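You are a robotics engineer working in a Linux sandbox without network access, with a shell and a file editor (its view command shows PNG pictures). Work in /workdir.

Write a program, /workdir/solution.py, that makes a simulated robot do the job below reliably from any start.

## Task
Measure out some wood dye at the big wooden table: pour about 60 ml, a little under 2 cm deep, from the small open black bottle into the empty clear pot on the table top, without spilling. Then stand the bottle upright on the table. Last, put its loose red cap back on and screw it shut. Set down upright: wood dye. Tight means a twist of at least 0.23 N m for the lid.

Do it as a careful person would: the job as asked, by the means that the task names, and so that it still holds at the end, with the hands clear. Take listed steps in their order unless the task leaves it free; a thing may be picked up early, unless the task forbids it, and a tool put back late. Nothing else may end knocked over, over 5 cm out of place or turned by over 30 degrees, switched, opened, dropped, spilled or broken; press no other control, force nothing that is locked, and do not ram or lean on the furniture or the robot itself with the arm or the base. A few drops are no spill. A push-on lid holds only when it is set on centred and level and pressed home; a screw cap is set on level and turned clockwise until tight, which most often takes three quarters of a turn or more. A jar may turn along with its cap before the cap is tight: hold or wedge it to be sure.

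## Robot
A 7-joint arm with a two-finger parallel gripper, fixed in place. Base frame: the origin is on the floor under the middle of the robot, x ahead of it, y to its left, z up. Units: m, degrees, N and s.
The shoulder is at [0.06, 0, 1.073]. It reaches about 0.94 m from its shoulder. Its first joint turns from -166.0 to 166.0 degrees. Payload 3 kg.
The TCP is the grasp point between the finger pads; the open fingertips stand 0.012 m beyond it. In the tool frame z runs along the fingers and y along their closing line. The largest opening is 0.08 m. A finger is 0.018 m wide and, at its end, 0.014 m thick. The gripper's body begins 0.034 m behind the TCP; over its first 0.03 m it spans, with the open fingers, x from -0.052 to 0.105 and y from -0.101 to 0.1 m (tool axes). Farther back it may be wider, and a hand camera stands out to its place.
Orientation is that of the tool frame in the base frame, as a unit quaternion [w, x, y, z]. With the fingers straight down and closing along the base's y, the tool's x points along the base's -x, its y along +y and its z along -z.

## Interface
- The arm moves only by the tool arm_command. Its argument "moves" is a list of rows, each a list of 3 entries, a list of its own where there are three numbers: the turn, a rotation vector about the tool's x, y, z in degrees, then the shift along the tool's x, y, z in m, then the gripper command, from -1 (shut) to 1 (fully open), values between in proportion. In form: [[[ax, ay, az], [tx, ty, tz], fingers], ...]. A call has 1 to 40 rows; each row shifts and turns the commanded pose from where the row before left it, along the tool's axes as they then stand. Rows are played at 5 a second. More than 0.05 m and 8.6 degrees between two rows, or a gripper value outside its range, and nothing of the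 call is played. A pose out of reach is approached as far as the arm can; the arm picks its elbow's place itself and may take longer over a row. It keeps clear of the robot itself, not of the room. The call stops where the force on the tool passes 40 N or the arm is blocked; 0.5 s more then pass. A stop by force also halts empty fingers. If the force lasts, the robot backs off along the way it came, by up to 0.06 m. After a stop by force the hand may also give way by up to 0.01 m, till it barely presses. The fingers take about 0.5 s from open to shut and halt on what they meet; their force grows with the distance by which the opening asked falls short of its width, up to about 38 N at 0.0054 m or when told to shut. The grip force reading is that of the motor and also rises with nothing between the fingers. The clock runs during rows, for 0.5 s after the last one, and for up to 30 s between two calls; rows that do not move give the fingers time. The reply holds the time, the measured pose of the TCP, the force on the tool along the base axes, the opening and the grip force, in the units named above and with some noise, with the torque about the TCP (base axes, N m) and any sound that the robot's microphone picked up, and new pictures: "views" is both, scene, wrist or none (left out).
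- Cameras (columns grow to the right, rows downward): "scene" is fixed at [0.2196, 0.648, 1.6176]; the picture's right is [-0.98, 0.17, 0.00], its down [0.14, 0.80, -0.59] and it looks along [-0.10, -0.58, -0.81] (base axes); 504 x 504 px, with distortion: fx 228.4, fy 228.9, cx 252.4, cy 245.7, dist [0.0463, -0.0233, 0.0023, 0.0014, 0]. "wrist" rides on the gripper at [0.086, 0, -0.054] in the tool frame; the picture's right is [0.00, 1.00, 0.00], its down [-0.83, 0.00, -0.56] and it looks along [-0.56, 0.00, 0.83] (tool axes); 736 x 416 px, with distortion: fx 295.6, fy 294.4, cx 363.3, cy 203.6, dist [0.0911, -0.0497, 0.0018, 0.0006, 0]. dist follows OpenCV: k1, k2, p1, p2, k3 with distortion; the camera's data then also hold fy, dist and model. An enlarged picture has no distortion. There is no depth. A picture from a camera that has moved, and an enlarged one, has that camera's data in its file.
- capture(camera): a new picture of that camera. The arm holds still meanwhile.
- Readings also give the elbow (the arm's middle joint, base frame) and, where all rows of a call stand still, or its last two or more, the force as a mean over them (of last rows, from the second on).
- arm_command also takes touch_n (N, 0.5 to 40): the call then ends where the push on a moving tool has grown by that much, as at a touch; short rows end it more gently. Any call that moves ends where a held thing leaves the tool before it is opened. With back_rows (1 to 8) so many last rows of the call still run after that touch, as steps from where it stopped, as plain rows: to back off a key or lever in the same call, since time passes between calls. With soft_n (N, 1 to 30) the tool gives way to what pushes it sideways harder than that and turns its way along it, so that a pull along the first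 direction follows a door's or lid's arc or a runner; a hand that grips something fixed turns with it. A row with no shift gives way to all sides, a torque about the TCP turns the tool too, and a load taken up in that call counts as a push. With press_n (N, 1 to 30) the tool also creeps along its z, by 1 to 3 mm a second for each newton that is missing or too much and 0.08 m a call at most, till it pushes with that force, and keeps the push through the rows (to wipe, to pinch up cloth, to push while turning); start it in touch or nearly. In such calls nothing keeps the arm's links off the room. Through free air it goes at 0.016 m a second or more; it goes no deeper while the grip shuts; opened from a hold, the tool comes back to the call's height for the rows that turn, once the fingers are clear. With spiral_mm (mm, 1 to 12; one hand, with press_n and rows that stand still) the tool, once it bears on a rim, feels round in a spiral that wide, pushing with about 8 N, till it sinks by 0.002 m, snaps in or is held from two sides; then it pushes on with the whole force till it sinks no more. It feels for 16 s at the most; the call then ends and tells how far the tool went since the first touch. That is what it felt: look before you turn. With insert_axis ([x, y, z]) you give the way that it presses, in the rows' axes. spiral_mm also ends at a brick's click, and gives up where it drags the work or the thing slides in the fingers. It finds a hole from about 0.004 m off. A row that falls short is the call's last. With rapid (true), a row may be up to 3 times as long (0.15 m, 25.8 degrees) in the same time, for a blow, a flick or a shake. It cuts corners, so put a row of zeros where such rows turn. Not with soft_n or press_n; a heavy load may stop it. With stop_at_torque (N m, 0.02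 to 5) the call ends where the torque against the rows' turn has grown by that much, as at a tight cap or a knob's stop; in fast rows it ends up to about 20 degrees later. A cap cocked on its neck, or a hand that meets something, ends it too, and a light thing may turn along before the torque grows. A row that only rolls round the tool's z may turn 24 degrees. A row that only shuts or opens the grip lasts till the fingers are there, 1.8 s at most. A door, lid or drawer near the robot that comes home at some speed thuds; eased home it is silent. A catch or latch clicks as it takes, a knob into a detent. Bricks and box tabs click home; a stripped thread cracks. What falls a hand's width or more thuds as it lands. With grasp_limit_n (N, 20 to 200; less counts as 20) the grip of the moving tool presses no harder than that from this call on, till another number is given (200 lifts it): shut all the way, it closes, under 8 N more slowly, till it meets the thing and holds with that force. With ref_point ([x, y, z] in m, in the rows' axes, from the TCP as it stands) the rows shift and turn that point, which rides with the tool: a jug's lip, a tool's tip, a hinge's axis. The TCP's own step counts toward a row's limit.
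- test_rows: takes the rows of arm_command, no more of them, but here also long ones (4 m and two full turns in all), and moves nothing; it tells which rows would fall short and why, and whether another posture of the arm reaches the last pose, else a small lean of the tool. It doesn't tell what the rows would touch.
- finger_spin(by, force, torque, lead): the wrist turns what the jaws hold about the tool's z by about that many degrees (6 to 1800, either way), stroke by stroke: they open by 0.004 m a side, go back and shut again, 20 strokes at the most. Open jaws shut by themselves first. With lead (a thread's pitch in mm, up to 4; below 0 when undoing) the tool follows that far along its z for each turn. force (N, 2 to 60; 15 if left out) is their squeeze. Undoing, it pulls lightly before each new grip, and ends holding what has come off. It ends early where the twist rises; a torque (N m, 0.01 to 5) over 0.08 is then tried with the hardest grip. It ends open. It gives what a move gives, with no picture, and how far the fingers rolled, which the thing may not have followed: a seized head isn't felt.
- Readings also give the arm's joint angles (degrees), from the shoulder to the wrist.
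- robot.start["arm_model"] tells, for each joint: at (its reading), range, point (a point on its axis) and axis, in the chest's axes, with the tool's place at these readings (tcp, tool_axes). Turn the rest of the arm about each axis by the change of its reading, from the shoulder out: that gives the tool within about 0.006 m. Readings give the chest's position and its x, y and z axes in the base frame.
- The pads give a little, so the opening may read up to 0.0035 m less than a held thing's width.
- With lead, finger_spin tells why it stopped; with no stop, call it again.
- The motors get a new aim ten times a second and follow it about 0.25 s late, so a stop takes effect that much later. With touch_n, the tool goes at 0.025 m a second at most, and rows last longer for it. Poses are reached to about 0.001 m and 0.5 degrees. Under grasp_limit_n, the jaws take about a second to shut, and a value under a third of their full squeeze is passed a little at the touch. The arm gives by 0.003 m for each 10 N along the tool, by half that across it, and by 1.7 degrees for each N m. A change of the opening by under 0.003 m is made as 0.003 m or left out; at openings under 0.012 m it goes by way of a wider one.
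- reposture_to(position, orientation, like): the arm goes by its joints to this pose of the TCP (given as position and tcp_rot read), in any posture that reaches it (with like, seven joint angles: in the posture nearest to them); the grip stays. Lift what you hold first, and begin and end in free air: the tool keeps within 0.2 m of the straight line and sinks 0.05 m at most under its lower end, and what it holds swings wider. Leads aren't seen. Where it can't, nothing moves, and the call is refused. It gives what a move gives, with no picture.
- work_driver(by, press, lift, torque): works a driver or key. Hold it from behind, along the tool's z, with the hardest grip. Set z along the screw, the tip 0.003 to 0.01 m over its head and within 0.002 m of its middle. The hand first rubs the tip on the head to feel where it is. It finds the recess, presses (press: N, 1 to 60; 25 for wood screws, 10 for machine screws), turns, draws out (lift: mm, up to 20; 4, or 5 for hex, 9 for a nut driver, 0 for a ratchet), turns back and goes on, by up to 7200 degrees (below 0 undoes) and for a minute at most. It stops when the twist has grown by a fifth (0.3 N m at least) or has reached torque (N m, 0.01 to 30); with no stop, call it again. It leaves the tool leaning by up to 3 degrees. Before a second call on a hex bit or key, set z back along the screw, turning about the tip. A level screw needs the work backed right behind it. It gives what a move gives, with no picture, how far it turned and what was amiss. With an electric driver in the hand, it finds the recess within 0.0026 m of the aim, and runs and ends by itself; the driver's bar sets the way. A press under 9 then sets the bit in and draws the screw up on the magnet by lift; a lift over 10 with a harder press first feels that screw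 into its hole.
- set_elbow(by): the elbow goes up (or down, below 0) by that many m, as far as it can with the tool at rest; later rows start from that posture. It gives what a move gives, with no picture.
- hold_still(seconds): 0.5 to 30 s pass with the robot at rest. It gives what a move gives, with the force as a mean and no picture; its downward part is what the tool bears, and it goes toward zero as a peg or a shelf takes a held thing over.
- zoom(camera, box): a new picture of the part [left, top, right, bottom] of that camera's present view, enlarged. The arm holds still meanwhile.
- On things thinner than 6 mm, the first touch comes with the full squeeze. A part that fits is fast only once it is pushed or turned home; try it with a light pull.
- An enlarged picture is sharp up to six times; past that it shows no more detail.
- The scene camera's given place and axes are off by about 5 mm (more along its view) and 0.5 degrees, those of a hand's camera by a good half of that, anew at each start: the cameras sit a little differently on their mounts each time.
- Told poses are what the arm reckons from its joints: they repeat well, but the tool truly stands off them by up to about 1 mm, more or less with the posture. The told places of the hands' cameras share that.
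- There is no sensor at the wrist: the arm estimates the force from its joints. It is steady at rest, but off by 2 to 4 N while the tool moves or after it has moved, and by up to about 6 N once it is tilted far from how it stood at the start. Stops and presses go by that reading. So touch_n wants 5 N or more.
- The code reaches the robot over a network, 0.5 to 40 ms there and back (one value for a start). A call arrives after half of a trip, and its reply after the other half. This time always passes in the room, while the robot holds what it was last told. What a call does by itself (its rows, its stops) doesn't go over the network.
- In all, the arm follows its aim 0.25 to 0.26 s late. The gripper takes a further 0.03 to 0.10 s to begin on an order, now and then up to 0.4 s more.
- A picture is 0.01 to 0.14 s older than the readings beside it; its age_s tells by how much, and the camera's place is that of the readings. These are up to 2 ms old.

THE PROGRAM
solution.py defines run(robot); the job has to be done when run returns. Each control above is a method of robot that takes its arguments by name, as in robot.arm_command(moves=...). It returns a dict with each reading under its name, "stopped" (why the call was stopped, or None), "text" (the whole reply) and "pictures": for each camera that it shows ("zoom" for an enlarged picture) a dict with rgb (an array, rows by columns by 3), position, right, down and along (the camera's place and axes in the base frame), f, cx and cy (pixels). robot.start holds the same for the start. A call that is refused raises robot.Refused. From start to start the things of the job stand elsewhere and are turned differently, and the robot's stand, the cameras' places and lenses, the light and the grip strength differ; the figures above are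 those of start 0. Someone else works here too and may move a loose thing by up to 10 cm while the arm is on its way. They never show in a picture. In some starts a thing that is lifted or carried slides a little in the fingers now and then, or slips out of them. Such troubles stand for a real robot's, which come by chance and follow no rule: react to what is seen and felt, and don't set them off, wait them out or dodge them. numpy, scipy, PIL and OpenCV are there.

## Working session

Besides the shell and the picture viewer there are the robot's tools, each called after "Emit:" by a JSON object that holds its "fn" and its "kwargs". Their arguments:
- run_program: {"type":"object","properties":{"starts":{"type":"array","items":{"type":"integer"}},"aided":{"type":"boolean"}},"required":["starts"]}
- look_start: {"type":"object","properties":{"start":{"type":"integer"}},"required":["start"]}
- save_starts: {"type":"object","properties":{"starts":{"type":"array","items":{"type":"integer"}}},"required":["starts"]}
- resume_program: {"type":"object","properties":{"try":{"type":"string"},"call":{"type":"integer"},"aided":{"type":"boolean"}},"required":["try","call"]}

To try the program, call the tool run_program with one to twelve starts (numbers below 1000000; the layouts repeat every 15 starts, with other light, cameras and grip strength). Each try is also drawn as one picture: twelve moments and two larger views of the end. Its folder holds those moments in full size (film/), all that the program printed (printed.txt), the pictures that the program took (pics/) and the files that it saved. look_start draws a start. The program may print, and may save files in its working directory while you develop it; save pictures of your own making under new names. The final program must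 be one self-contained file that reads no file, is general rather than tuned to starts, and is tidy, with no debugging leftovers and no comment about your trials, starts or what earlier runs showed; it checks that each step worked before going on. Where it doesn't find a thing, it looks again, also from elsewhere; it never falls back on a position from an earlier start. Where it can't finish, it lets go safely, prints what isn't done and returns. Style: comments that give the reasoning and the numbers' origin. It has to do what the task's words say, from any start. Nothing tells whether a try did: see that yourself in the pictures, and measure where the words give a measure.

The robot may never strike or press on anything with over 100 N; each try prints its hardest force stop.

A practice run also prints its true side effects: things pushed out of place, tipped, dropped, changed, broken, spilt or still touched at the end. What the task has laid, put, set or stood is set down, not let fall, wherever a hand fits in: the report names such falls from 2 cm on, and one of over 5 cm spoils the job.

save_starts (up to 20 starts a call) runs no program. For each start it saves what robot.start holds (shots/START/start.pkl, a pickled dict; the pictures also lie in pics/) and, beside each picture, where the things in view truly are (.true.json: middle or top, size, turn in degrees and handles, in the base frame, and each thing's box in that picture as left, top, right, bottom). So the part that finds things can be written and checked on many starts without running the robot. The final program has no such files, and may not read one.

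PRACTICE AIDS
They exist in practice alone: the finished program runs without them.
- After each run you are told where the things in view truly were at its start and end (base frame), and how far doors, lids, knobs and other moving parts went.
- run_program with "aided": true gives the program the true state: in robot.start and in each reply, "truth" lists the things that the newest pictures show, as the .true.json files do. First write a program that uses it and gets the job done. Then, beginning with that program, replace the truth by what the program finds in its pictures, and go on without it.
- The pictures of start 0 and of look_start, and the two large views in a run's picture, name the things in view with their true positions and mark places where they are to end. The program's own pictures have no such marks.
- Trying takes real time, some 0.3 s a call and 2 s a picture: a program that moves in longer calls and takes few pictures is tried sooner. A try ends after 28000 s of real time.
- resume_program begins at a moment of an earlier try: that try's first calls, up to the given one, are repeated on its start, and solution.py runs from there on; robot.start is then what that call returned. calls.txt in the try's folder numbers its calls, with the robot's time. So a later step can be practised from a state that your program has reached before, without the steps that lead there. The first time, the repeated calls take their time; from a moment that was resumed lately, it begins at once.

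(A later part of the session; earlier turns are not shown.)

View /tmp/m.png

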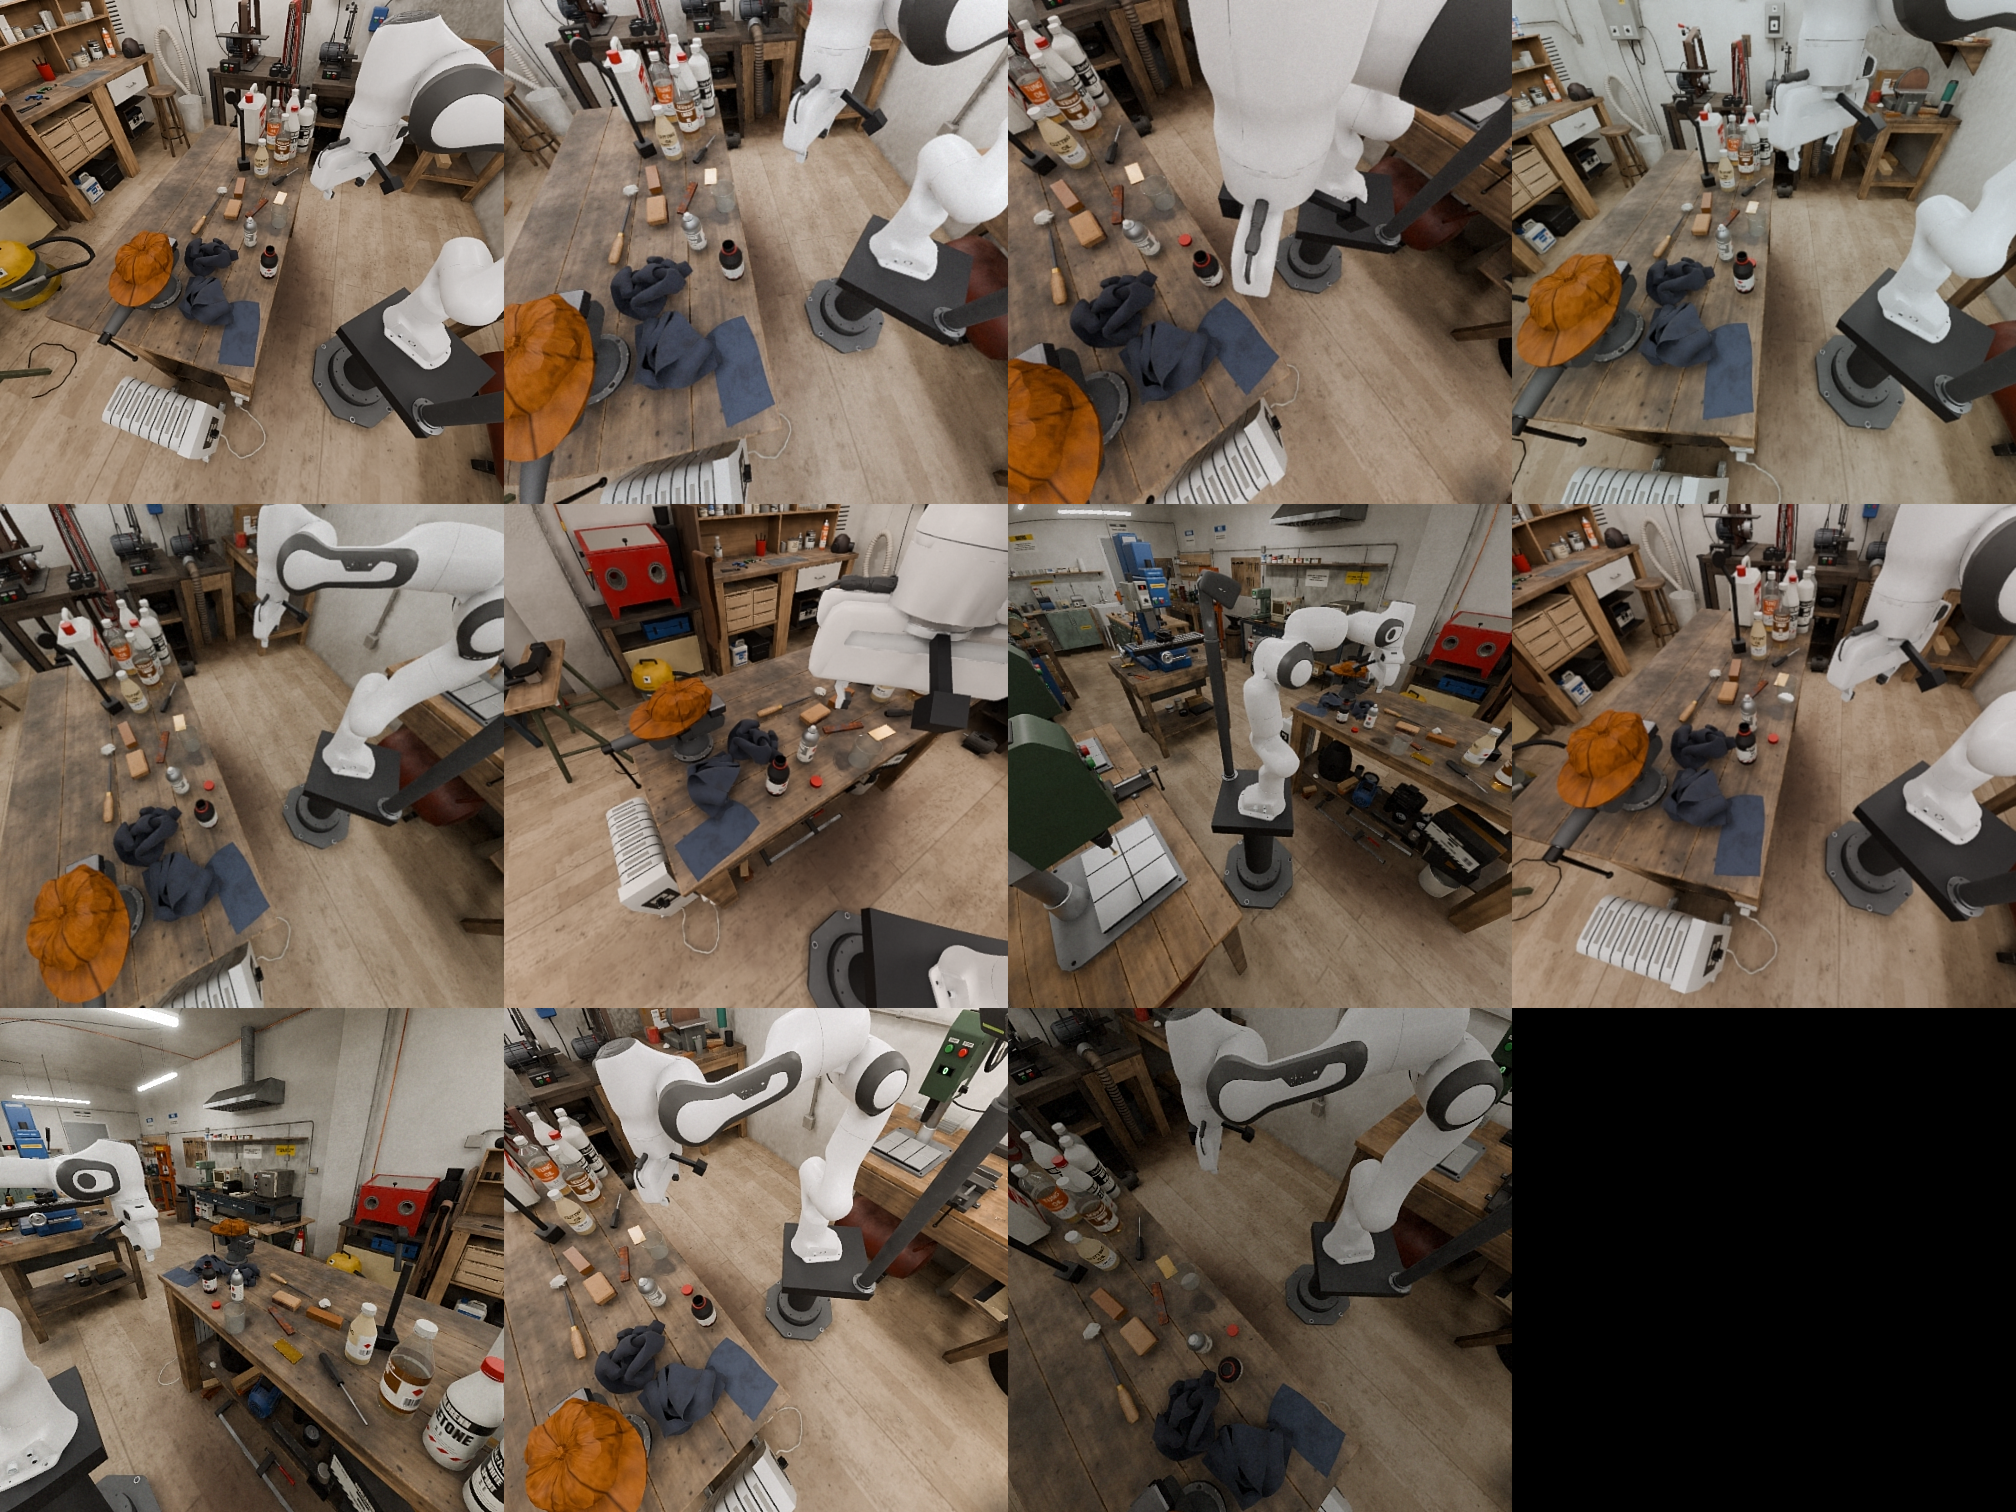

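```bash
mkdir -p /workdir/dev; cd /workdir/dev; cat > lib0.py <<'EOF'
import numpy as np, cv2, pickle, time
from scipy.spatial.transform import Rotation as Rot
UP=np.array([0,0,1.])
def unit(v):
    v=np.asarray(v,float); return v/np.linalg.norm(v)
def q2R(q): return Rot.from_quat([q[1],q[2],q[3],q[0]]).as_matrix()
def R2q(R):
    x,y,z,w=Rot.from_matrix(R).as_quat(); return [float(w),float(x),float(y),float(z)]
def turn(axis,deg): return Rot.from_rotvec(unit(axis)*np.radians(deg)).as_matrix()
def tool_R(az,pitch):
    """fingers point along azimuth az, pitch degrees under the horizontal; camera on top (pitch 90: camera on far side)"""
    a,p=np.radians(az),np.radians(pitch)
    f=np.array([np.cos(a),np.sin(a),0])
    z=f*np.cos(p)-UP*np.sin(p); x=f*np.sin(p)+UP*np.cos(p)
    return np.column_stack([x,np.cross(z,x),z])
CAM=np.array([0.086,0,-0.054]); CAMZ=unit([-0.5633,0,0.8262])
class Arm:
    def __init__(s,robot):
        s.r=robot; s.grip=1.0; s.take(robot.start); s.n=0
    def take(s,rep):
        s.rep=rep; s.p=np.array(rep['position']); s.R=q2R(rep['tcp_rot']); s.q=np.array(rep['joint angles']); return rep
    def rows(s,poses,step=0.04,ang=7.0,p0=None,R0=None):
        p=s.p if p0 is None else p0; R=s.R if R0 is None else R0; out=[]
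        for p1,R1 in poses:
            rv=Rot.from_matrix(R.T@R1).as_rotvec(); d=np.asarray(p1)-p
            n=max(1,int(np.ceil(max(np.linalg.norm(d)/step,np.degrees(np.linalg.norm(rv))/ang))))
            for i in range(n):
                out.append([np.degrees(rv/n).tolist(),(R.T@d/n).tolist(),s.grip]); R=R@Rot.from_rotvec(rv/n).as_matrix()
            p=np.asarray(p1,float)
        return out
    def play(s,rows,**k):
        for i in range(0,len(rows),40):
            rep=s.take(s.r.arm_command(moves=rows[i:i+40],**k))
            if rep['stopped']: print('STOP',rep['stopped']); break
        return rep
    def go(s,p,R,step=0.04,ang=7.0,**k):
        rep=s.play(s.rows([(p,R)],step,ang),**k)
        print('go err mm',np.round((s.p-p)*1000,1),'deg',np.round(np.degrees(Rot.from_matrix(R.T@s.R).as_rotvec()),2),'q',s.q,'F',rep['contact_force'],'t',rep['time'])
        return rep
    def fingers(s,g,**k):
        s.grip=g; return s.play([[[0,0,0],[0,0,0],g]],**k)
def project(pic,P):
    P=np.atleast_2d(P)-pic['position']
    z=P@pic['along']; x=P@pic['right']/z; y=P@pic['down']/z
    k=pic.get('dist')
    if k is not None:
        r2=x*x+y*y; g=1+k[0]*r2+k[1]*r2*r2+k[4]*r2**3
        x,y=x*g+2*k[2]*x*y+k[3]*(r2+2*x*x), y*g+k[2]*(r2+2*y*y)+2*k[3]*x*y
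    return np.column_stack([pic['cx']+pic['f']*x,pic['cy']+pic.get('fy',pic['f'])*y])
def rays(pic,uv):
    uv=np.atleast_2d(np.asarray(uv,float))
    xd=(uv[:,0]-pic['cx'])/pic['f']; yd=(uv[:,1]-pic['cy'])/pic.get('fy',pic['f'])
    x,y=xd.copy(),yd.copy(); k=pic.get('dist')
    if k is not None:
        for _ in range(12):
            r2=x*x+y*y; g=1+k[0]*r2+k[1]*r2*r2+k[4]*r2**3
            x,y=(xd-2*k[2]*x*y-k[3]*(r2+2*x*x))/g,(yd-k[2]*(r2+2*y*y)-2*k[3]*x*y)/g
    return np.outer(x,pic['right'])+np.outer(y,pic['down'])+pic['along']
def on_plane(pic,uv,z):
    d=rays(pic,uv); return pic['position']+d*((z-pic['position'][2])/d[:,2])[:,None]
def save(name,obj): pickle.dump(obj,open(name+'.pkl','wb'))
def zoom_at(robot,pic,cam,P,half):
    u,v=project(pic,P)[0]; d=(np.asarray(P)-pic['position'])@pic['along']; h=half*pic['f']/d
    H,W=pic['rgb'].shape[:2]
    box=[int(max(0,u-h)),int(max(0,v-h)),int(min(W,u+h)),int(min(H,v+h))]
    return robot.zoom(camera=cam,box=box)
def truth(rep,name):
    for t in rep.get('truth',[]):
        if t['name']==name: return t
EOF
cat > e1.py <<'EOF'
def run(robot):
    A=Arm(robot)
    print(robot.start['truth'])
    B=np.array(truth(robot.start,'wood dye bottle')['centre']); P=np.array(truth(robot.start,'odds pot')['centre'])
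    C=np.array([0.46,0.361,0.878])
    r=zoom_at(robot,robot.start['pictures']['scene'],'scene',P,0.07); print(r['text']); save('zs',r)
    def look(name,T,az,pitch,dist,half):
        R=tool_R(az,pitch); p=T-R@CAMZ*dist-R@CAM
        print(name,robot.test_rows(moves=A.rows([(p,R)]))['text'])
        A.go(p,R)
        r=robot.capture(camera='wrist'); save(name,r)
        z=zoom_at(robot,r['pictures']['wrist'],'wrist',T,half); save(name+'z',z)
        print({k:(v if k!='rgb' else v.shape) for k,v in z['pictures']['zoom'].items()})
    A.go(np.array([0.33,0.33,1.25]),tool_R(45,90)@turn([0,0,1],180)@turn([0,0,1],0))
    print(A.rep['text'])
    def look2(name,T,az,lean,dist,half):
        R=tool_R(az,90-lean)@turn([0,0,1],180); p=T-R@CAMZ*dist-R@CAM
        print(name,robot.test_rows(moves=A.rows([(p,R)]))['text'])
        A.go(p,R)
        r=robot.capture(camera='wrist'); save(name,r)
        z=zoom_at(robot,r['pictures']['wrist'],'wrist',T,half); save(name+'z',z)
        print({k:(v if k!='rgb' else v.shape) for k,v in z['pictures']['zoom'].items()})
    look2('b1',B+[0,0,0.04],45,0,0.25,0.07)
    look2('b2',B,45,40,0.25,0.09)
    look2('c2',C,45,40,0.2,0.03)
    look2('p2',P,35,45,0.2,0.06)
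    look2('p1',P,35,0,0.25,0.06)
EOF
cat lib0.py e1.py > ../solution.py
```

```text
(no output)
```

Emit:
{"fn": "run_program", "kwargs": {"starts": [0], "aided": true}}

```text
start 0: the program ran to its end; ended at 10 s after 22 calls; force stops 0; side effects: none; picture: runs/002_start0/film.png
truly, at the start (base frame, m): wood dye bottle middle [0.391, 0.459, 0.944], turned 32.0 degrees; odds pot middle [0.553, 0.246, 0.912], turned 152.0 degrees; main table top [0.861, 0.387, 0.87], turned -45.0 degrees
truly, at the end (base frame, m): wood dye bottle middle [0.391, 0.459, 0.944], turned 32.0 degrees; odds pot middle [0.553, 0.246, 0.912], turned 152.0 degrees; main table top [0.861, 0.387, 0.87], turned -45.0 degrees; release spray can middle [0.544, 0.403, 0.945], turned -165.0 degrees; lid middle [0.46, 0.361, 0.878], turned -135.0 degrees; rusty steel bar middle [0.714, 0.276, 0.876], turned -65.0 degrees; brass plate middle [0.721, 0.142, 0.873], turned -50.0 degrees; sanding block middle [0.749, 0.382, 0.886], turned -40.0 degrees; screwdriver middle [0.847, 0.025, 0.883], turned -75.0 degrees; rag middle [0.562, 0.573, 0.892], its own corners [[0.623, 0.518, 0.871], [0.5, 0.48, 0.871], [0.5, 0.577, 0.878], [0.649, 0.575, 0.877]], 23% lying open; handle block middle [0.877, 0.283, 0.885], turned -35.0 degrees; lid middle [0.933, 0.127, 1.053], turned -124.0 degrees; round file middle [0.782, 0.499, 0.884], turned -50.0 degrees
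truly, parts that move: bench vice jaw slides from -14 (shut) to 36 (open) mm: 0 at the start, 0 to 0 on the way, 0 at the end
  19.3 116.4   8.   87.6  -1.8] F [-0.4, -1.5, -0.3] t 2.1
time: 2.1
position: [0.3295, 0.3304, 1.2496]
tcp_rot: [-0.001, -0.383, 0.924, 0.0]
contact_force: [-0.4, -1.5, -0.3]
moment: [0.01, -0.05, -0.02]
finger_gap: 0.08
finger_force: 0.0
joint angles: [26.0, -25.0, 19.3, 116.4, 8.0, 87.6, -1.8]
elbow: [-0.0091, -0.003, 1.3921]
joints allow a turn about the tool's z of: [130.0, -220.0]
chest position: [0.0, 0.0001, 1.073]
chest axes: [[1.0, 0.0001, 0.0], [-0.0001, 1.0, 0.0], [0.0, 0.0, 1.0]]
b1 every row is in reach
go err mm [-0.2 -0.3  0.7] deg [0.02 0.26 0.08] q [ 26.6  -9.6  26.9 118.4   4.6  70.5   6.7] F [1.4, -1.4, 3.2] t 3.4
{'position': array([0.2918, 0.3585, 1.1912]), 'right': array([-7.067e-01,  7.075e-01, -2.000e-04]), 'down': array([0.5862, 0.5856, 0.56  ]), 'along': array([ 0.3963,  0.3956, -0.8285]), 'f': 747.3, 'cx': 367.4, 'cy': 205.9, 'age_s': 0.036, 'rgb': (416, 736, 3)}
b2 every row is in reach
go err mm [0.9 0.2 0.1] deg [-0.16 -0.62  0.02] q [ 35.8 -27.4  30.  169.3  18.1  -3.6   4.1] F [0.1, 0.5, -1.7] t 5.2
{'position': array([0.2225, 0.2883, 1.01  ]), 'right': array([-0.7082,  0.7061,  0.0012]), 'down': array([0.1861, 0.185 , 0.965 ]), 'along': array([ 0.6812,  0.6835, -0.2624]), 'f': 578.6, 'cx': 366.7, 'cy': 211.3, 'age_s': 0.045, 'rgb': (416, 736, 3)}
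c2 every row is in reach
go err mm [-0.1 -0.3 -0.6] deg [ 0.11  0.23 -0.48] q [ 47.2  -3.9  -9.8 167.6 -10.6 -23.6   3. ] F [-1.0, 0.2, -0.4] t 6.5
{'position': array([0.3249, 0.2233, 0.9313]), 'right': array([-0.7108,  0.7033, -0.0063]), 'down': array([0.1891, 0.1998, 0.9614]), 'along': array([ 0.6774,  0.6823, -0.2749]), 'f': 1395.4, 'cx': 362.2, 'cy': 196.8, 'age_s': 0.039, 'rgb': (416, 736, 3)}
p2 every row is in reach
go err mm [-0.5 -0.9 -0.5] deg [0.02 0.13 0.12] q [ 38.2  -5.  -25.8 165.7 -32.3 -27.1  11.6] F [-1.7, 0.3, -1.1] t 7.9
{'position': array([0.3919, 0.1318, 0.9482]), 'right': array([-0.5728,  0.8196,  0.002 ]), 'down': array([0.1567, 0.1072, 0.9818]), 'along': array([ 0.8045,  0.5628, -0.1899]), 'f': 701.4, 'cx': 365.2, 'cy': 202.6, 'age_s': 0.048, 'rgb': (416, 736, 3)}
p1 every row is in reach
go err mm [ 0.1 -0.1 -1. ] deg [-0.25  0.04 -0.02] q [ 87.7 -16.2 -59.  128.6 -15.6  60.9   2.5] F [1.1, -2.0, 0.5] t 9.8
{'position': array([0.4382, 0.1643, 1.117 ]), 'right': array([-0.574 ,  0.8189,  0.0049]), 'down': array([0.6788, 0.4724, 0.5623]), 'along': array([ 0.4581,  0.3261, -0.827 ]), 'f': 861.0, 'cx': 368.9, 'cy': 205.7, 'age_s': 0.03, 'rgb': (416, 736, 3)}
```

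```bash
cd /workdir; ls runs/002_start0 runs/002_start0/*/; cat runs/002_start0/calls.txt | head -8 | cut -c1-200; head -c 1500 runs/002_start0/printed.txt; cat > dev/mont.py <<'EOF'
import sys,pickle,glob
from PIL import Image
def mont(files,cols,out,scale=1.0):
    ims=[Image.open(f).convert('RGB') if isinstance(f,str) else Image.fromarray(f) for f in files]
    ims=[i.resize((int(i.width*scale),int(i.height*scale)),Image.LANCZOS) for i in ims]
    w=max(i.width for i in ims);h=max(i.height for i in ims)
    m=Image.new('RGB',(w*cols,h*((len(ims)+cols-1)//cols)))
    for k,i in enumerate(ims): m.paste(i,(w*(k%cols),h*(k//cols)))
    m.save(out)
if __name__=='__main__':
    mont(sys.argv[3:],int(sys.argv[1]),'/tmp/m.png',float(sys.argv[2]))
EOF
python3 dev/mont.py 2 1 runs/002_start0/pics/*zoom*.png
```

```text
runs/002_start0:
b1.pkl
b1z.pkl
b2.pkl
b2z.pkl
c2.pkl
c2z.pkl
calls.txt
film
film.png
p1.pkl
p1z.pkl
p2.pkl
p2z.pkl
pics
printed.txt
solution.py
zs.pkl

runs/002_start0/film/:
00_0s.png
01_0s.png
02_0s.png
03_5s.png
04_5s.png
05_5s.png
06_5s.png
07_5s.png
08_5s.png
09_10s.png
10_10s.png
11_10s.png

runs/002_start0/pics/:
000_scene.json
000_scene.png
000_wrist.json
000_wrist.png
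001_zoom.json
001_zoom.png
005_wrist.json
005_wrist.png
006_zoom.json
006_zoom.png
010_wrist.json
010_wrist.png
011_zoom.json
011_zoom.png
014_wrist.json
014_wrist.png
015_zoom.json
015_zoom.png
018_wrist.json
018_wrist.png
019_zoom.json
019_zoom.png
022_wrist.json
022_wrist.png
023_zoom.json
023_zoom.png
1 0.0 s zoom
2 2.1 s arm_command
3 2.1 s test_rows
4 3.4 s arm_command
5 3.4 s capture
6 3.4 s zoom
7 3.5 s test_rows
8 5.2 s arm_command
[{'name': 'wood dye bottle', 'centre': [0.391, 0.459, 0.944], 'size': [0.06, 0.06, 0.148], 'yaw': 32.0, 'tilt': 0, 'foot_top_z': [0.87, 1.018]}, {'name': 'odds pot', 'centre': [0.553, 0.246, 0.912], 'size': [0.08, 0.076, 0.084], 'yaw': 152.0, 'tilt': 0, 'foot_top_z': [0.87, 0.954]}, {'name': 'main table', 'top': [0.861, 0.387, 0.87], 'size': [1.38, 0.68], 'yaw': -45.0}]
12.11 times; it has an f, cx and cy of its own
go err mm [-0.5  0.4 -0.4] deg [-0.04  0.11 -0.03] q [ 26.  -25.   19.3 116.4   8.   87.6  -1.8] F [-0.4, -1.5, -0.3] t 2.1
time: 2.1
position: [0.3295, 0.3304, 1.2496]
tcp_rot: [-0.001, -0.383, 0.924, 0.0]
contact_force: [-0.4, -1.5, -0.3]
moment: [0.01, -0.05, -0.02]
finger_gap: 0.08
finger_force: 0.0
joint angles: [26.0, -25.0, 19.3, 116.4, 8.0, 87.6, -1.8]
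elbow: [-0.0091, -0.003, 1.3921]
joints allow a turn about the tool's z of: [130.0, -220.0]
chest position: [0.0, 0.0001, 1.073]
chest axes: [[1.0, 0.0001, 0.0], [-0.0001, 1.0, 0.0], [0.0, 0.0, 1.0]]
b1 every row is in reach
go err mm [-0.2 -0.3  0.7] deg [0.02 0.26 0.08] q [ 26.6  -9.6  26.9 118.4   4.6  70.5   6.7] F [1.4, -1.4, 3.2] t 3.4
{'position': array([0.2918, 0.3585, 1.1912]), 'right': array([-7.067e-01,  7.075e-01, -2.000e-04]), 'down': array([0.5862, 0.5856, 0.56  ]), 'along': array([ 0.3963,  0.3956, -0.8285]), 'f': 747.3, 'cx': 367.4, 'cy': 205.9, 'age_s': 0.036, 'rgb': (416, 736, 3)}
b2 every row is in reach
go err mm [0.9 0.2 0.1] deg [-0.16 -0.62  0.02] q [ 35.8 -27.4  30.  169.3  18.1  -3.6
```

View /tmp/m.png

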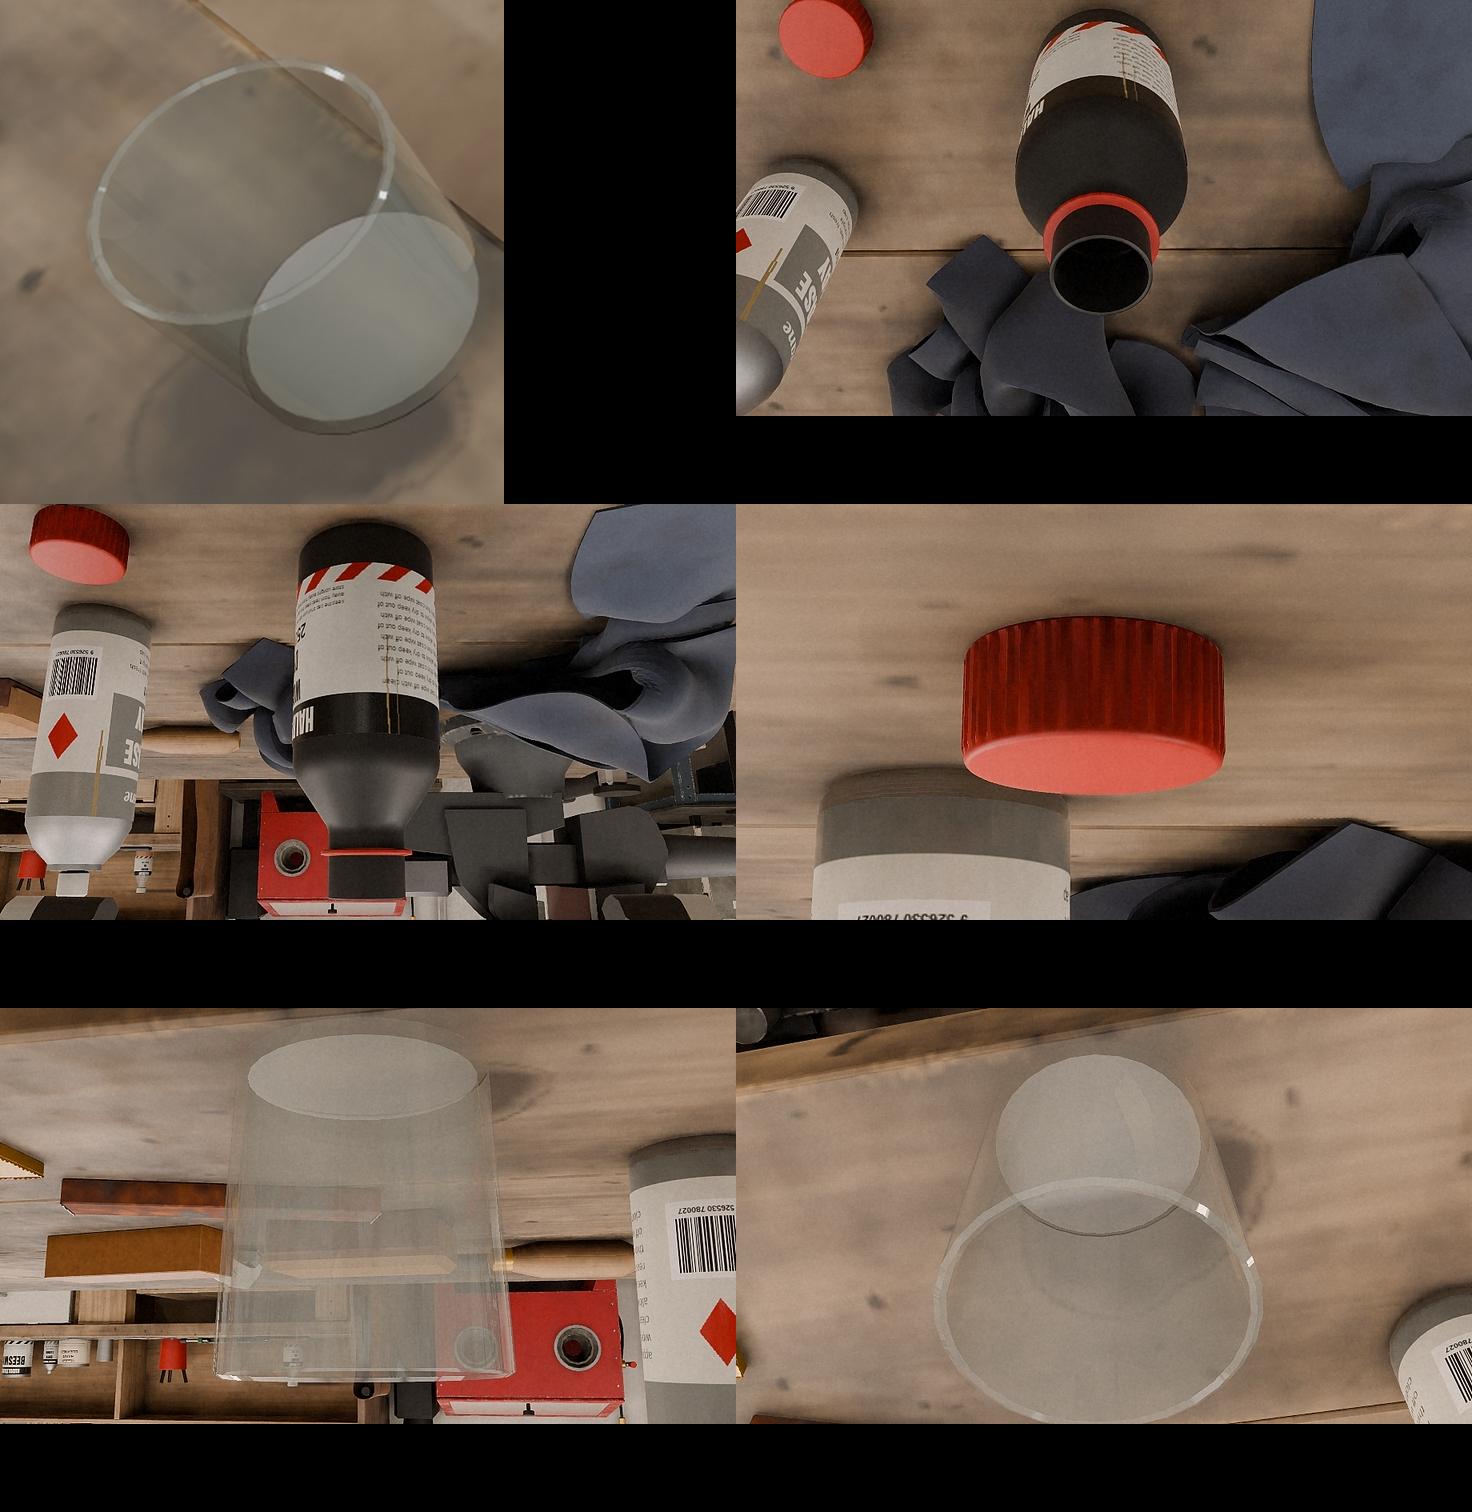

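```bash
cd /workdir; cat > dev/meas.py <<'EOF'
import sys; sys.path.insert(0,'/workdir/dev')
from lib0 import *
from PIL import Image
def ortho(pic,C,w=0.05,z0=0.86,z1=1.03,s=6000):
    # resample on the vertical plane through the axis, facing the camera
    d=np.r_[C[:2]-pic['position'][:2],0]; d=unit(d); side=np.cross(d,UP)
    xs=np.arange(-w,w,1/s); zs=np.arange(z1,z0,-1/s)
    X,Z=np.meshgrid(xs,zs)
    P=np.r_[C[:2],0]+X.reshape(-1,1)*side+Z.reshape(-1,1)*UP
    uv=project(pic,P).reshape(*X.shape,2).astype(np.float32)
    im=cv2.remap(pic['rgb'],uv[...,0],uv[...,1],cv2.INTER_CUBIC)
    im=(255*(im/255.)**0.7).astype(np.uint8)
    for z in np.arange(z0,z1,0.01):
        y=int((z1-z)*s); cv2.line(im,(0,y),(20,y),(0,255,0)); cv2.putText(im,'%.0f'%((z-0.87)*1000),(22,y+4),0,0.4,(0,255,0))
        for x in np.arange(-w,w,0.01): cv2.circle(im,(int((x+w)*s),y),1,(0,255,0),-1)
    return im
if __name__=='__main__':
    L=lambda n:pickle.load(open('runs/002_start0/'+n+'.pkl','rb'))['pictures']['zoom']
    a=ortho(L('b2z'),np.array([0.391,0.459])); b=ortho(L('p2z'),np.array([0.553,0.246]))
    Image.fromarray(np.hstack([a,b])).save('/tmp/m.png')
EOF
python3 dev/meas.py
```

```text
(no output)
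```

View /tmp/m.png

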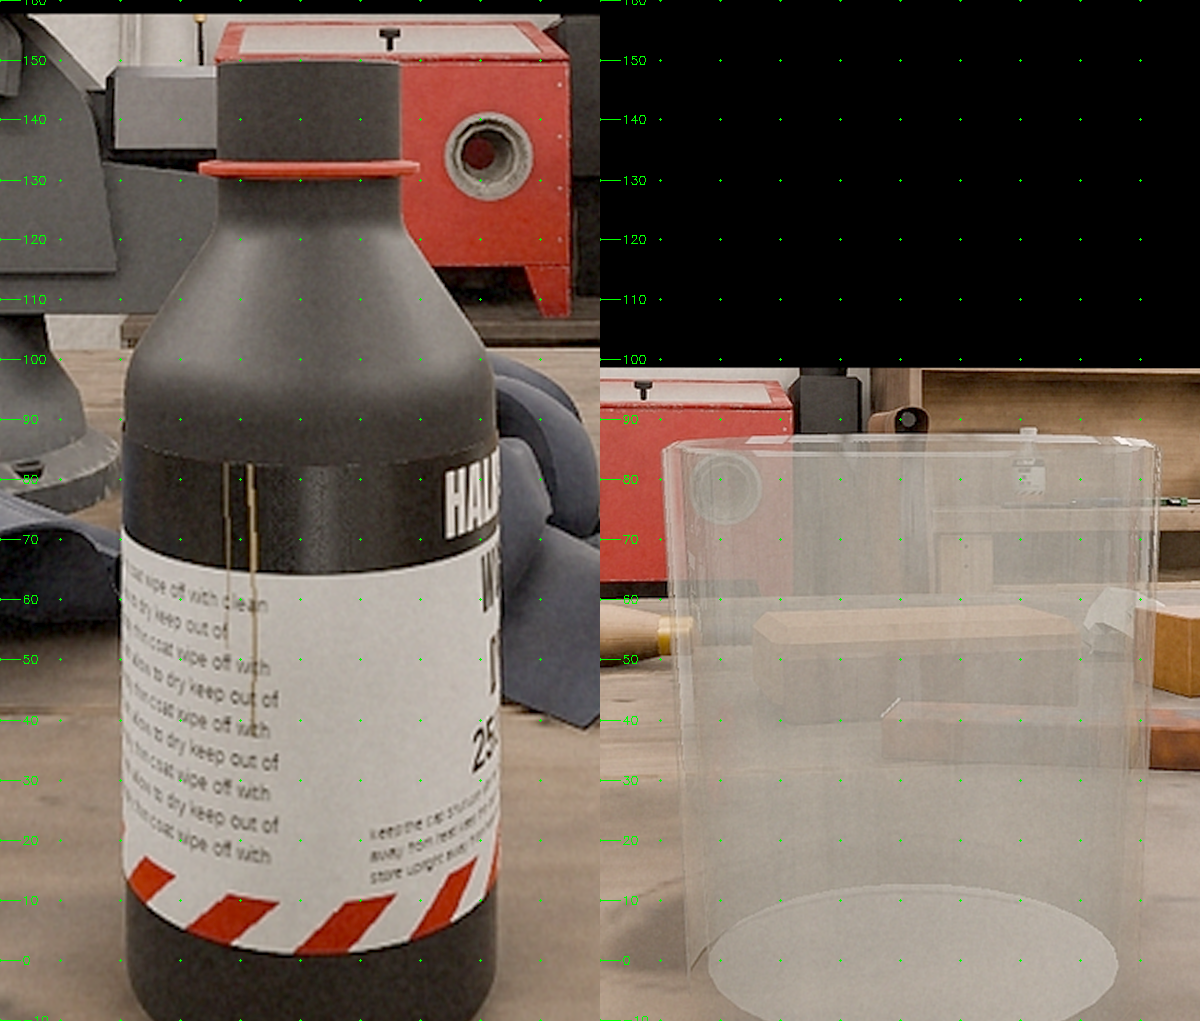

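View /workdir/runs/002_start0/film.png

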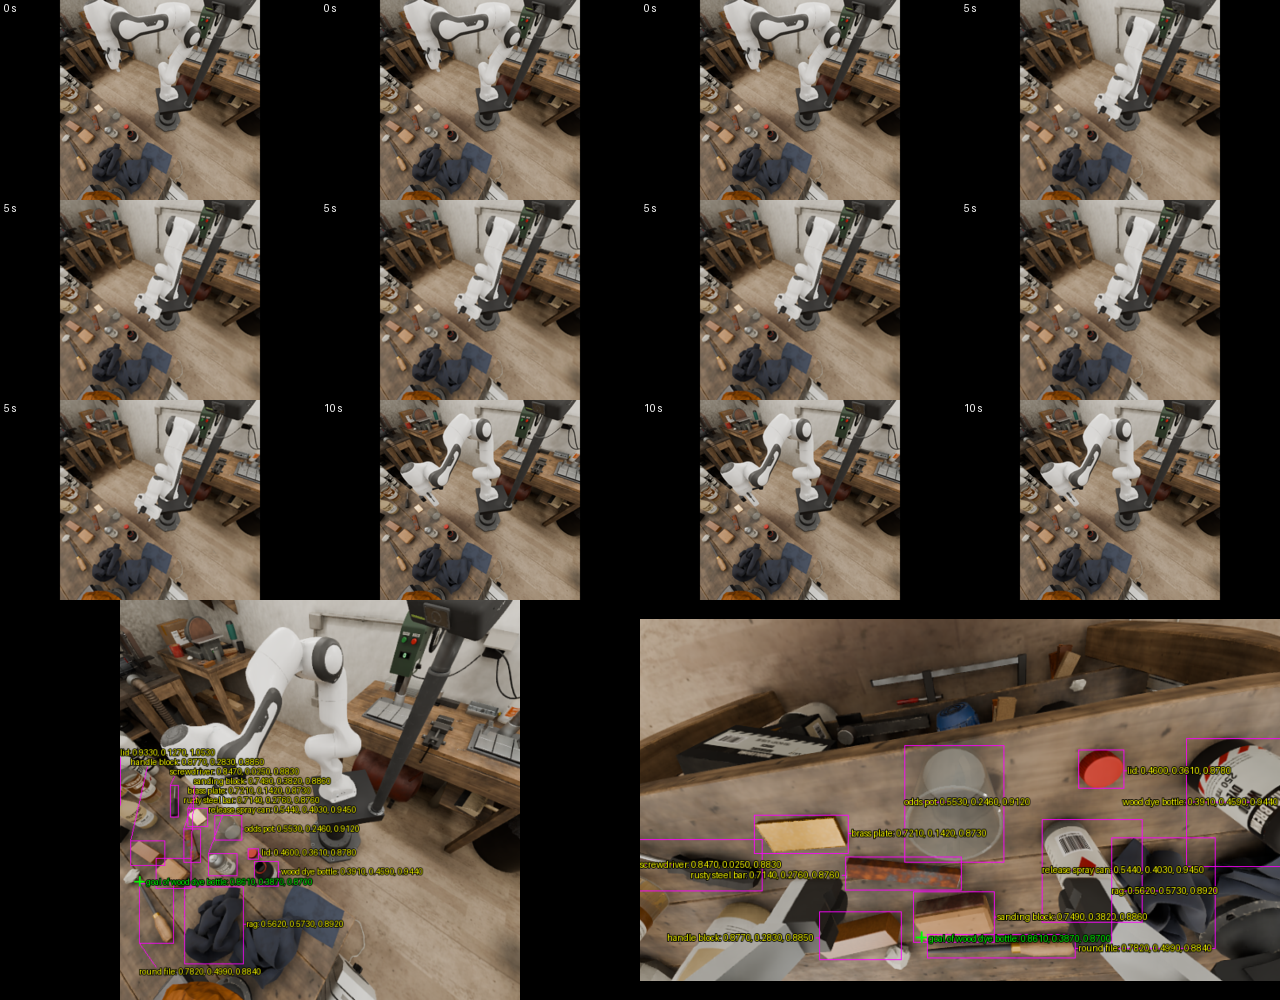

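```bash
cd /workdir; cat > dev/kin.py <<'EOF'
class Kin:
    def __init__(s,start):
        m=start['arm_model']; C=np.array(start['chest axes']).T; o=np.array(start['chest position'])
        s.at=np.array(m['at']); s.lim=np.array(m['range'])
        s.pt=np.array(m['point'])@C.T+o; s.ax=np.array([unit(C@a) for a in m['axis']])
        s.tcp=C@m['tcp']+o; s.R0=C@np.array(m['tool_axes']).T
        s.K=[np.array([[0,-a[2],a[1]],[a[2],0,-a[0]],[-a[1],a[0],0]]) for a in s.ax]
    def fk(s,q):
        R=np.eye(3); t=np.zeros(3); P=[];A=[]
        for i,d in enumerate(np.radians(q-s.at)):
            P.append(R@s.pt[i]+t); A.append(R@s.ax[i])
            Ri=np.eye(3)+np.sin(d)*s.K[i]+(1-np.cos(d))*s.K[i]@s.K[i]
            t=t+R@(s.pt[i]-Ri@s.pt[i]); R=R@Ri
        return R@s.tcp+t,R@s.R0,np.array(P),np.array(A)
    def ik(s,p,R,q,it=40,pull=0.3):
        q=np.array(q,float)
        mid=s.lim.mean(1); half=(s.lim[:,1]-s.lim[:,0])/2
        for k in range(it):
            p1,R1,P,A=s.fk(q)
            e=np.r_[p-p1,0.3*cv2.Rodrigues(R@R1.T)[0].ravel()]
            J=np.vstack([np.cross(A,p1-P).T,0.3*A.T])
            Ji=J.T@np.linalg.inv(J@J.T+1e-4*np.eye(6))
            g=-((q-mid)/half)**5*pull*(k<it-5)
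            dq=Ji@e+(np.eye(7)-Ji@J)@g
            dq*=min(1,0.4/max(1e-9,np.abs(dq).max()))
            q=np.clip(q+np.degrees(dq),s.lim[:,0],s.lim[:,1])
        p1,R1,P,A=s.fk(q)
        err=np.linalg.norm(p-p1)+0.3*np.linalg.norm(cv2.Rodrigues(R@R1.T)[0])
        return q,err
    def margin(s,q): return np.minimum(q-s.lim[:,0],s.lim[:,1]-q).min()
EOF
cat > dev/t1.py <<'EOF'
exec(open('dev/lib0.py').read()); exec(open('dev/kin.py').read())
import json
np.set_printoptions(precision=0,suppress=True,linewidth=200)
rng=np.random.default_rng(0)
for st in [4,0,2]:
    d=pickle.load(open(f'shots/{st}/start.pkl','rb')); K=Kin(d)
    t={x['name']:x for x in json.load(open(f'shots/{st}/pics/000_scene.true.json'))['things']}
    B=np.array(t['wood dye bottle']['centre']); P=np.array(t['odds pot']['centre']); n=t['main table']['yaw']+90
    for daz in [-45,-30,-15,0,15,30,45]:
        sols=[]
        for i in range(14):
            q,e=K.ik(B,tool_R(n+daz,0),rng.uniform(K.lim[:,0],K.lim[:,1]),it=80)
            if e<0.002 and not any(np.abs(q-s).max()<25 for s in sols): sols.append(q)
        sols.sort(key=lambda q:-K.margin(q))
        for q in sols[:4]: print(st,daz,q,round(K.margin(q)),'elbow',K.fk(q)[2][3]*100,'wrist',K.fk(q)[2][4]*100)
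EOF
python3 dev/t1.py
```

```text
4 -45 [-41. -56. 105. 141. -91.  35. -10.] 33 elbow [ -9.  24. 123.] wrist [ 22.  36. 103.]
4 -45 [  96.   18.  -31.  142. -109.   73.  -17.] 32 elbow [  8.  17. 135.] wrist [ 22.  35. 103.]
4 -45 [  70.   16.   -5.  143. -113.   80.  -19.] 31 elbow [ 12.  15. 135.] wrist [ 22.  35. 103.]
4 -45 [  31.   19.   34.  144. -118.   90.  -23.] 30 elbow [ 18.  13. 135.] wrist [ 22.  34. 102.]
4 -30 [ -41.  -54.  104.  144. -120.   38.   13.] 30 elbow [ -9.  23. 124.] wrist [ 22.  34. 103.]
4 -30 [  91.   14.  -30.  149. -130.   72.  -10.] 25 elbow [ 10.  14. 136.] wrist [ 23.  31. 103.]
4 -30 [  32.   13.   28.  150. -136.   81.  -17.] 24 elbow [ 16.  11. 136.] wrist [ 23.  30. 103.]
4 -30 [-38.  93.  69. 154. 161. 102. -84.] 3 elbow [ 35. -13. 102.] wrist [25. 24. 95.]
4 -15 [ 103.   14.  -47.  153. -152.   70.    0.] 12 elbow [  9.  14. 137.] wrist [ 25.  27. 103.]
4 -15 [  45.    9.    9.  154. -156.   74.   -8.] 8 elbow [ 14.  10. 137.] wrist [ 25.  26. 103.]
4 -15 [-152.  -10. -156.  154. -157.   75.  -10.] 7 elbow [ 16.   9. 137.] wrist [ 25.  26. 103.]
4 -15 [-46.  85.  70. 155. 162.  79. -77.] 2 elbow [ 33. -18. 107.] wrist [29. 20. 96.]
4 0 [ 130.  -74. -107.  152.  158.   58.  -64.] 6 elbow [ 32. -19. 113.] wrist [34. 17. 98.]
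4 0 [ 136.   55.  -74.  153. -161.   63.   47.] 3 elbow [ -8.  25. 123.] wrist [ 23.  27. 100.]
4 15 [-47.  53.  75. 148. 146.  49. -34.] 18 elbow [ 30. -14. 124.] wrist [ 37.  17. 102.]
4 15 [-81. -16. 123. 155. 163.  78.  18.] 1 elbow [ 11.  14. 136.] wrist [ 30.  21. 103.]
4 30 [-44.  43.  72. 145. 124.  47.  -9.] 29 elbow [ 28. -11. 129.] wrist [ 39.  17. 103.]
4 30 [ 52.  12. -20. 150. 137.  79.  16.] 24 elbow [ 17.   9. 137.] wrist [ 35.  18. 103.]
4 30 [-85. -22. 120. 152. 144.  88.  25.] 20 elbow [ 12.  16. 135.] wrist [ 34.  19. 102.]
4 30 [ -51.  -89.  111.  154. -164.  101.   80.] 0 elbow [ -8.  29. 105.] wrist [29. 20. 96.]
4 45 [ 56.  17. -29. 144. 119.  87.  22.] 30 elbow [ 18.  11. 135.] wrist [ 39.  17. 103.]
4 45 [-90. -31. 118. 146. 129. 102.  30.] 28 elbow [ 13.  20. 132.] wrist [ 38.  17. 102.]
4 45 [ -44.   90.   61.  126. -118.  -24. -171.] 9 elbow [ 34. -17. 103.] wrist [44. 17. 86.]
4 45 [ 136.  -91. -118.  125. -122.  -23. -167.] 8 elbow [ 34. -17. 103.] wrist [45. 17. 86.]
0 -45 [  83.   23.  -10.  131. -103.   80.  -24.] 43 elbow [ 10.  20. 133.] wrist [ 18.  42. 102.]
0 -45 [  47.   25.   27.  132. -111.   92.  -27.] 42 elbow [ 17.  17. 133.] wrist [ 18.  42. 102.]
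0 -45 [-142.  -27. -144.  132. -113.   96.  -29.] 20 elbow [ 19.  17. 132.] wrist [ 18.  42. 102.]
0 -30 [ -38.  -59.  106.  135. -103.   32.   -1.] 39 elbow [-11.  24. 122.] wrist [ 19.  40. 103.]
0 -30 [  50.   19.   20.  140. -126.   82.  -22.] 34 elbow [ 15.  15. 135.] wrist [ 20.  37. 103.]
0 -30 [-20.  97.  72. 145. 163. 112. -85.] 1 elbow [ 38.  -3. 101.] wrist [21. 32. 95.]
0 -15 [ 140.   53.  -72.  138. -132.   41.   20.] 24 elbow [-10.  23. 124.] wrist [ 20.  38. 103.]
0 -15 [  55.   15.   10.  144. -144.   74.  -14.] 20 elbow [ 14.  14. 136.] wrist [ 22.  34. 103.]
0 -15 [-29.  91.  71. 148. 164.  90. -81.] 0 elbow [ 37.  -8. 104.] wrist [26. 28. 96.]
0 0 [ 145.  -85. -108.  146.  162.   67.  -75.] 2 elbow [ 36. -12. 108.] wrist [30. 25. 97.]
0 0 [-34.  80.  73. 147. 164.  69. -70.] 0 elbow [ 37. -11. 111.] wrist [30. 25. 97.]
0 15 [-29.  50.  71. 144. 158.  57. -38.] 6 elbow [ 33.  -6. 125.] wrist [ 33.  25. 101.]
0 15 [ -39.  -72.  107.  146. -164.   65.   63.] 0 elbow [-13.  25. 115.] wrist [22. 32. 98.]
0 30 [ 145.  -65. -105.  138.  138.   35.  -35.] 19 elbow [ 35. -10. 119.] wrist [ 39.  25. 102.]
0 30 [ 29.  15.  16. 145. 147.  70.   8.] 17 elbow [ 19.  10. 136.] wrist [ 33.  26. 103.]
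0 30 [-158.  -15. -157.  144.  146.   69.    7.] 6 elbow [ 19.   9. 136.] wrist [ 33.  26. 103.]
0 45 [ 54.  17. -14. 141. 129.  79.  20.] 33 elbow [ 18.  13. 135.] wrist [ 36.  25. 103.]
0 45 [-82. -30. 124. 143. 140.  92.  31.] 24 elbow [ 10.  21. 132.] wrist [ 35.  25. 102.]
2 -45 [-64. -67. 113. 106. -72.  32. -32.] 32 elbow [ -0.  31. 117.] wrist [ 31.  49. 102.]
2 -45 [-145.  -42. -148.  108. -126.   88.  -40.] 16 elbow [ 25.  19. 126.] wrist [ 31.  48. 101.]
2 -30 [  68.   33.  -10.  113. -128.   63.  -23.] 36 elbow [ 16.  22. 129.] wrist [ 33.  45. 103.]
2 -30 [-147.  -36. -152.  115. -139.   76.  -33.] 12 elbow [ 24.  17. 129.] wrist [ 33.  44. 102.]
2 -30 [ 112.   89.  -62.   98.   90.  -28. -178.] 5 elbow [  1.  32. 104.] wrist [32. 48. 86.]
2 -15 [ 100.   43.  -48.  114. -142.   46.    6.] 22 elbow [  7.  26. 127.] wrist [ 33.  44. 103.]
2 -15 [  72.   31.  -18.  117. -148.   57.   -9.] 16 elbow [ 15.  21. 130.] wrist [ 34.  42. 103.]
2 0 [ 110.   55.  -61.  117. -162.   49.   36.] 2 elbow [  3.  29. 122.] wrist [ 33.  43. 102.]
2 30 [  4.  40.  42. 114. 134.  48.   4.] 30 elbow [ 31.   7. 128.] wrist [ 46.  34. 103.]
2 30 [ 160.  -75. -106.  107.  126.   21.  -24.] 4 elbow [ 38.  -3. 113.] wrist [ 50.  33. 102.]
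2 30 [-161.  -34. -155.  115.  138.   55.   11.] 3 elbow [ 27.  11. 130.] wrist [ 45.  34. 103.]
2 45 [-12.  57.  60. 108.  99.  36.  16.] 42 elbow [ 36.   1. 121.] wrist [ 49.  33. 103.]
2 45 [ 160.  -77. -103.  108.   82.   17.   16.] 4 elbow [ 38.  -3. 113.] wrist [ 49.  33. 103.]
```

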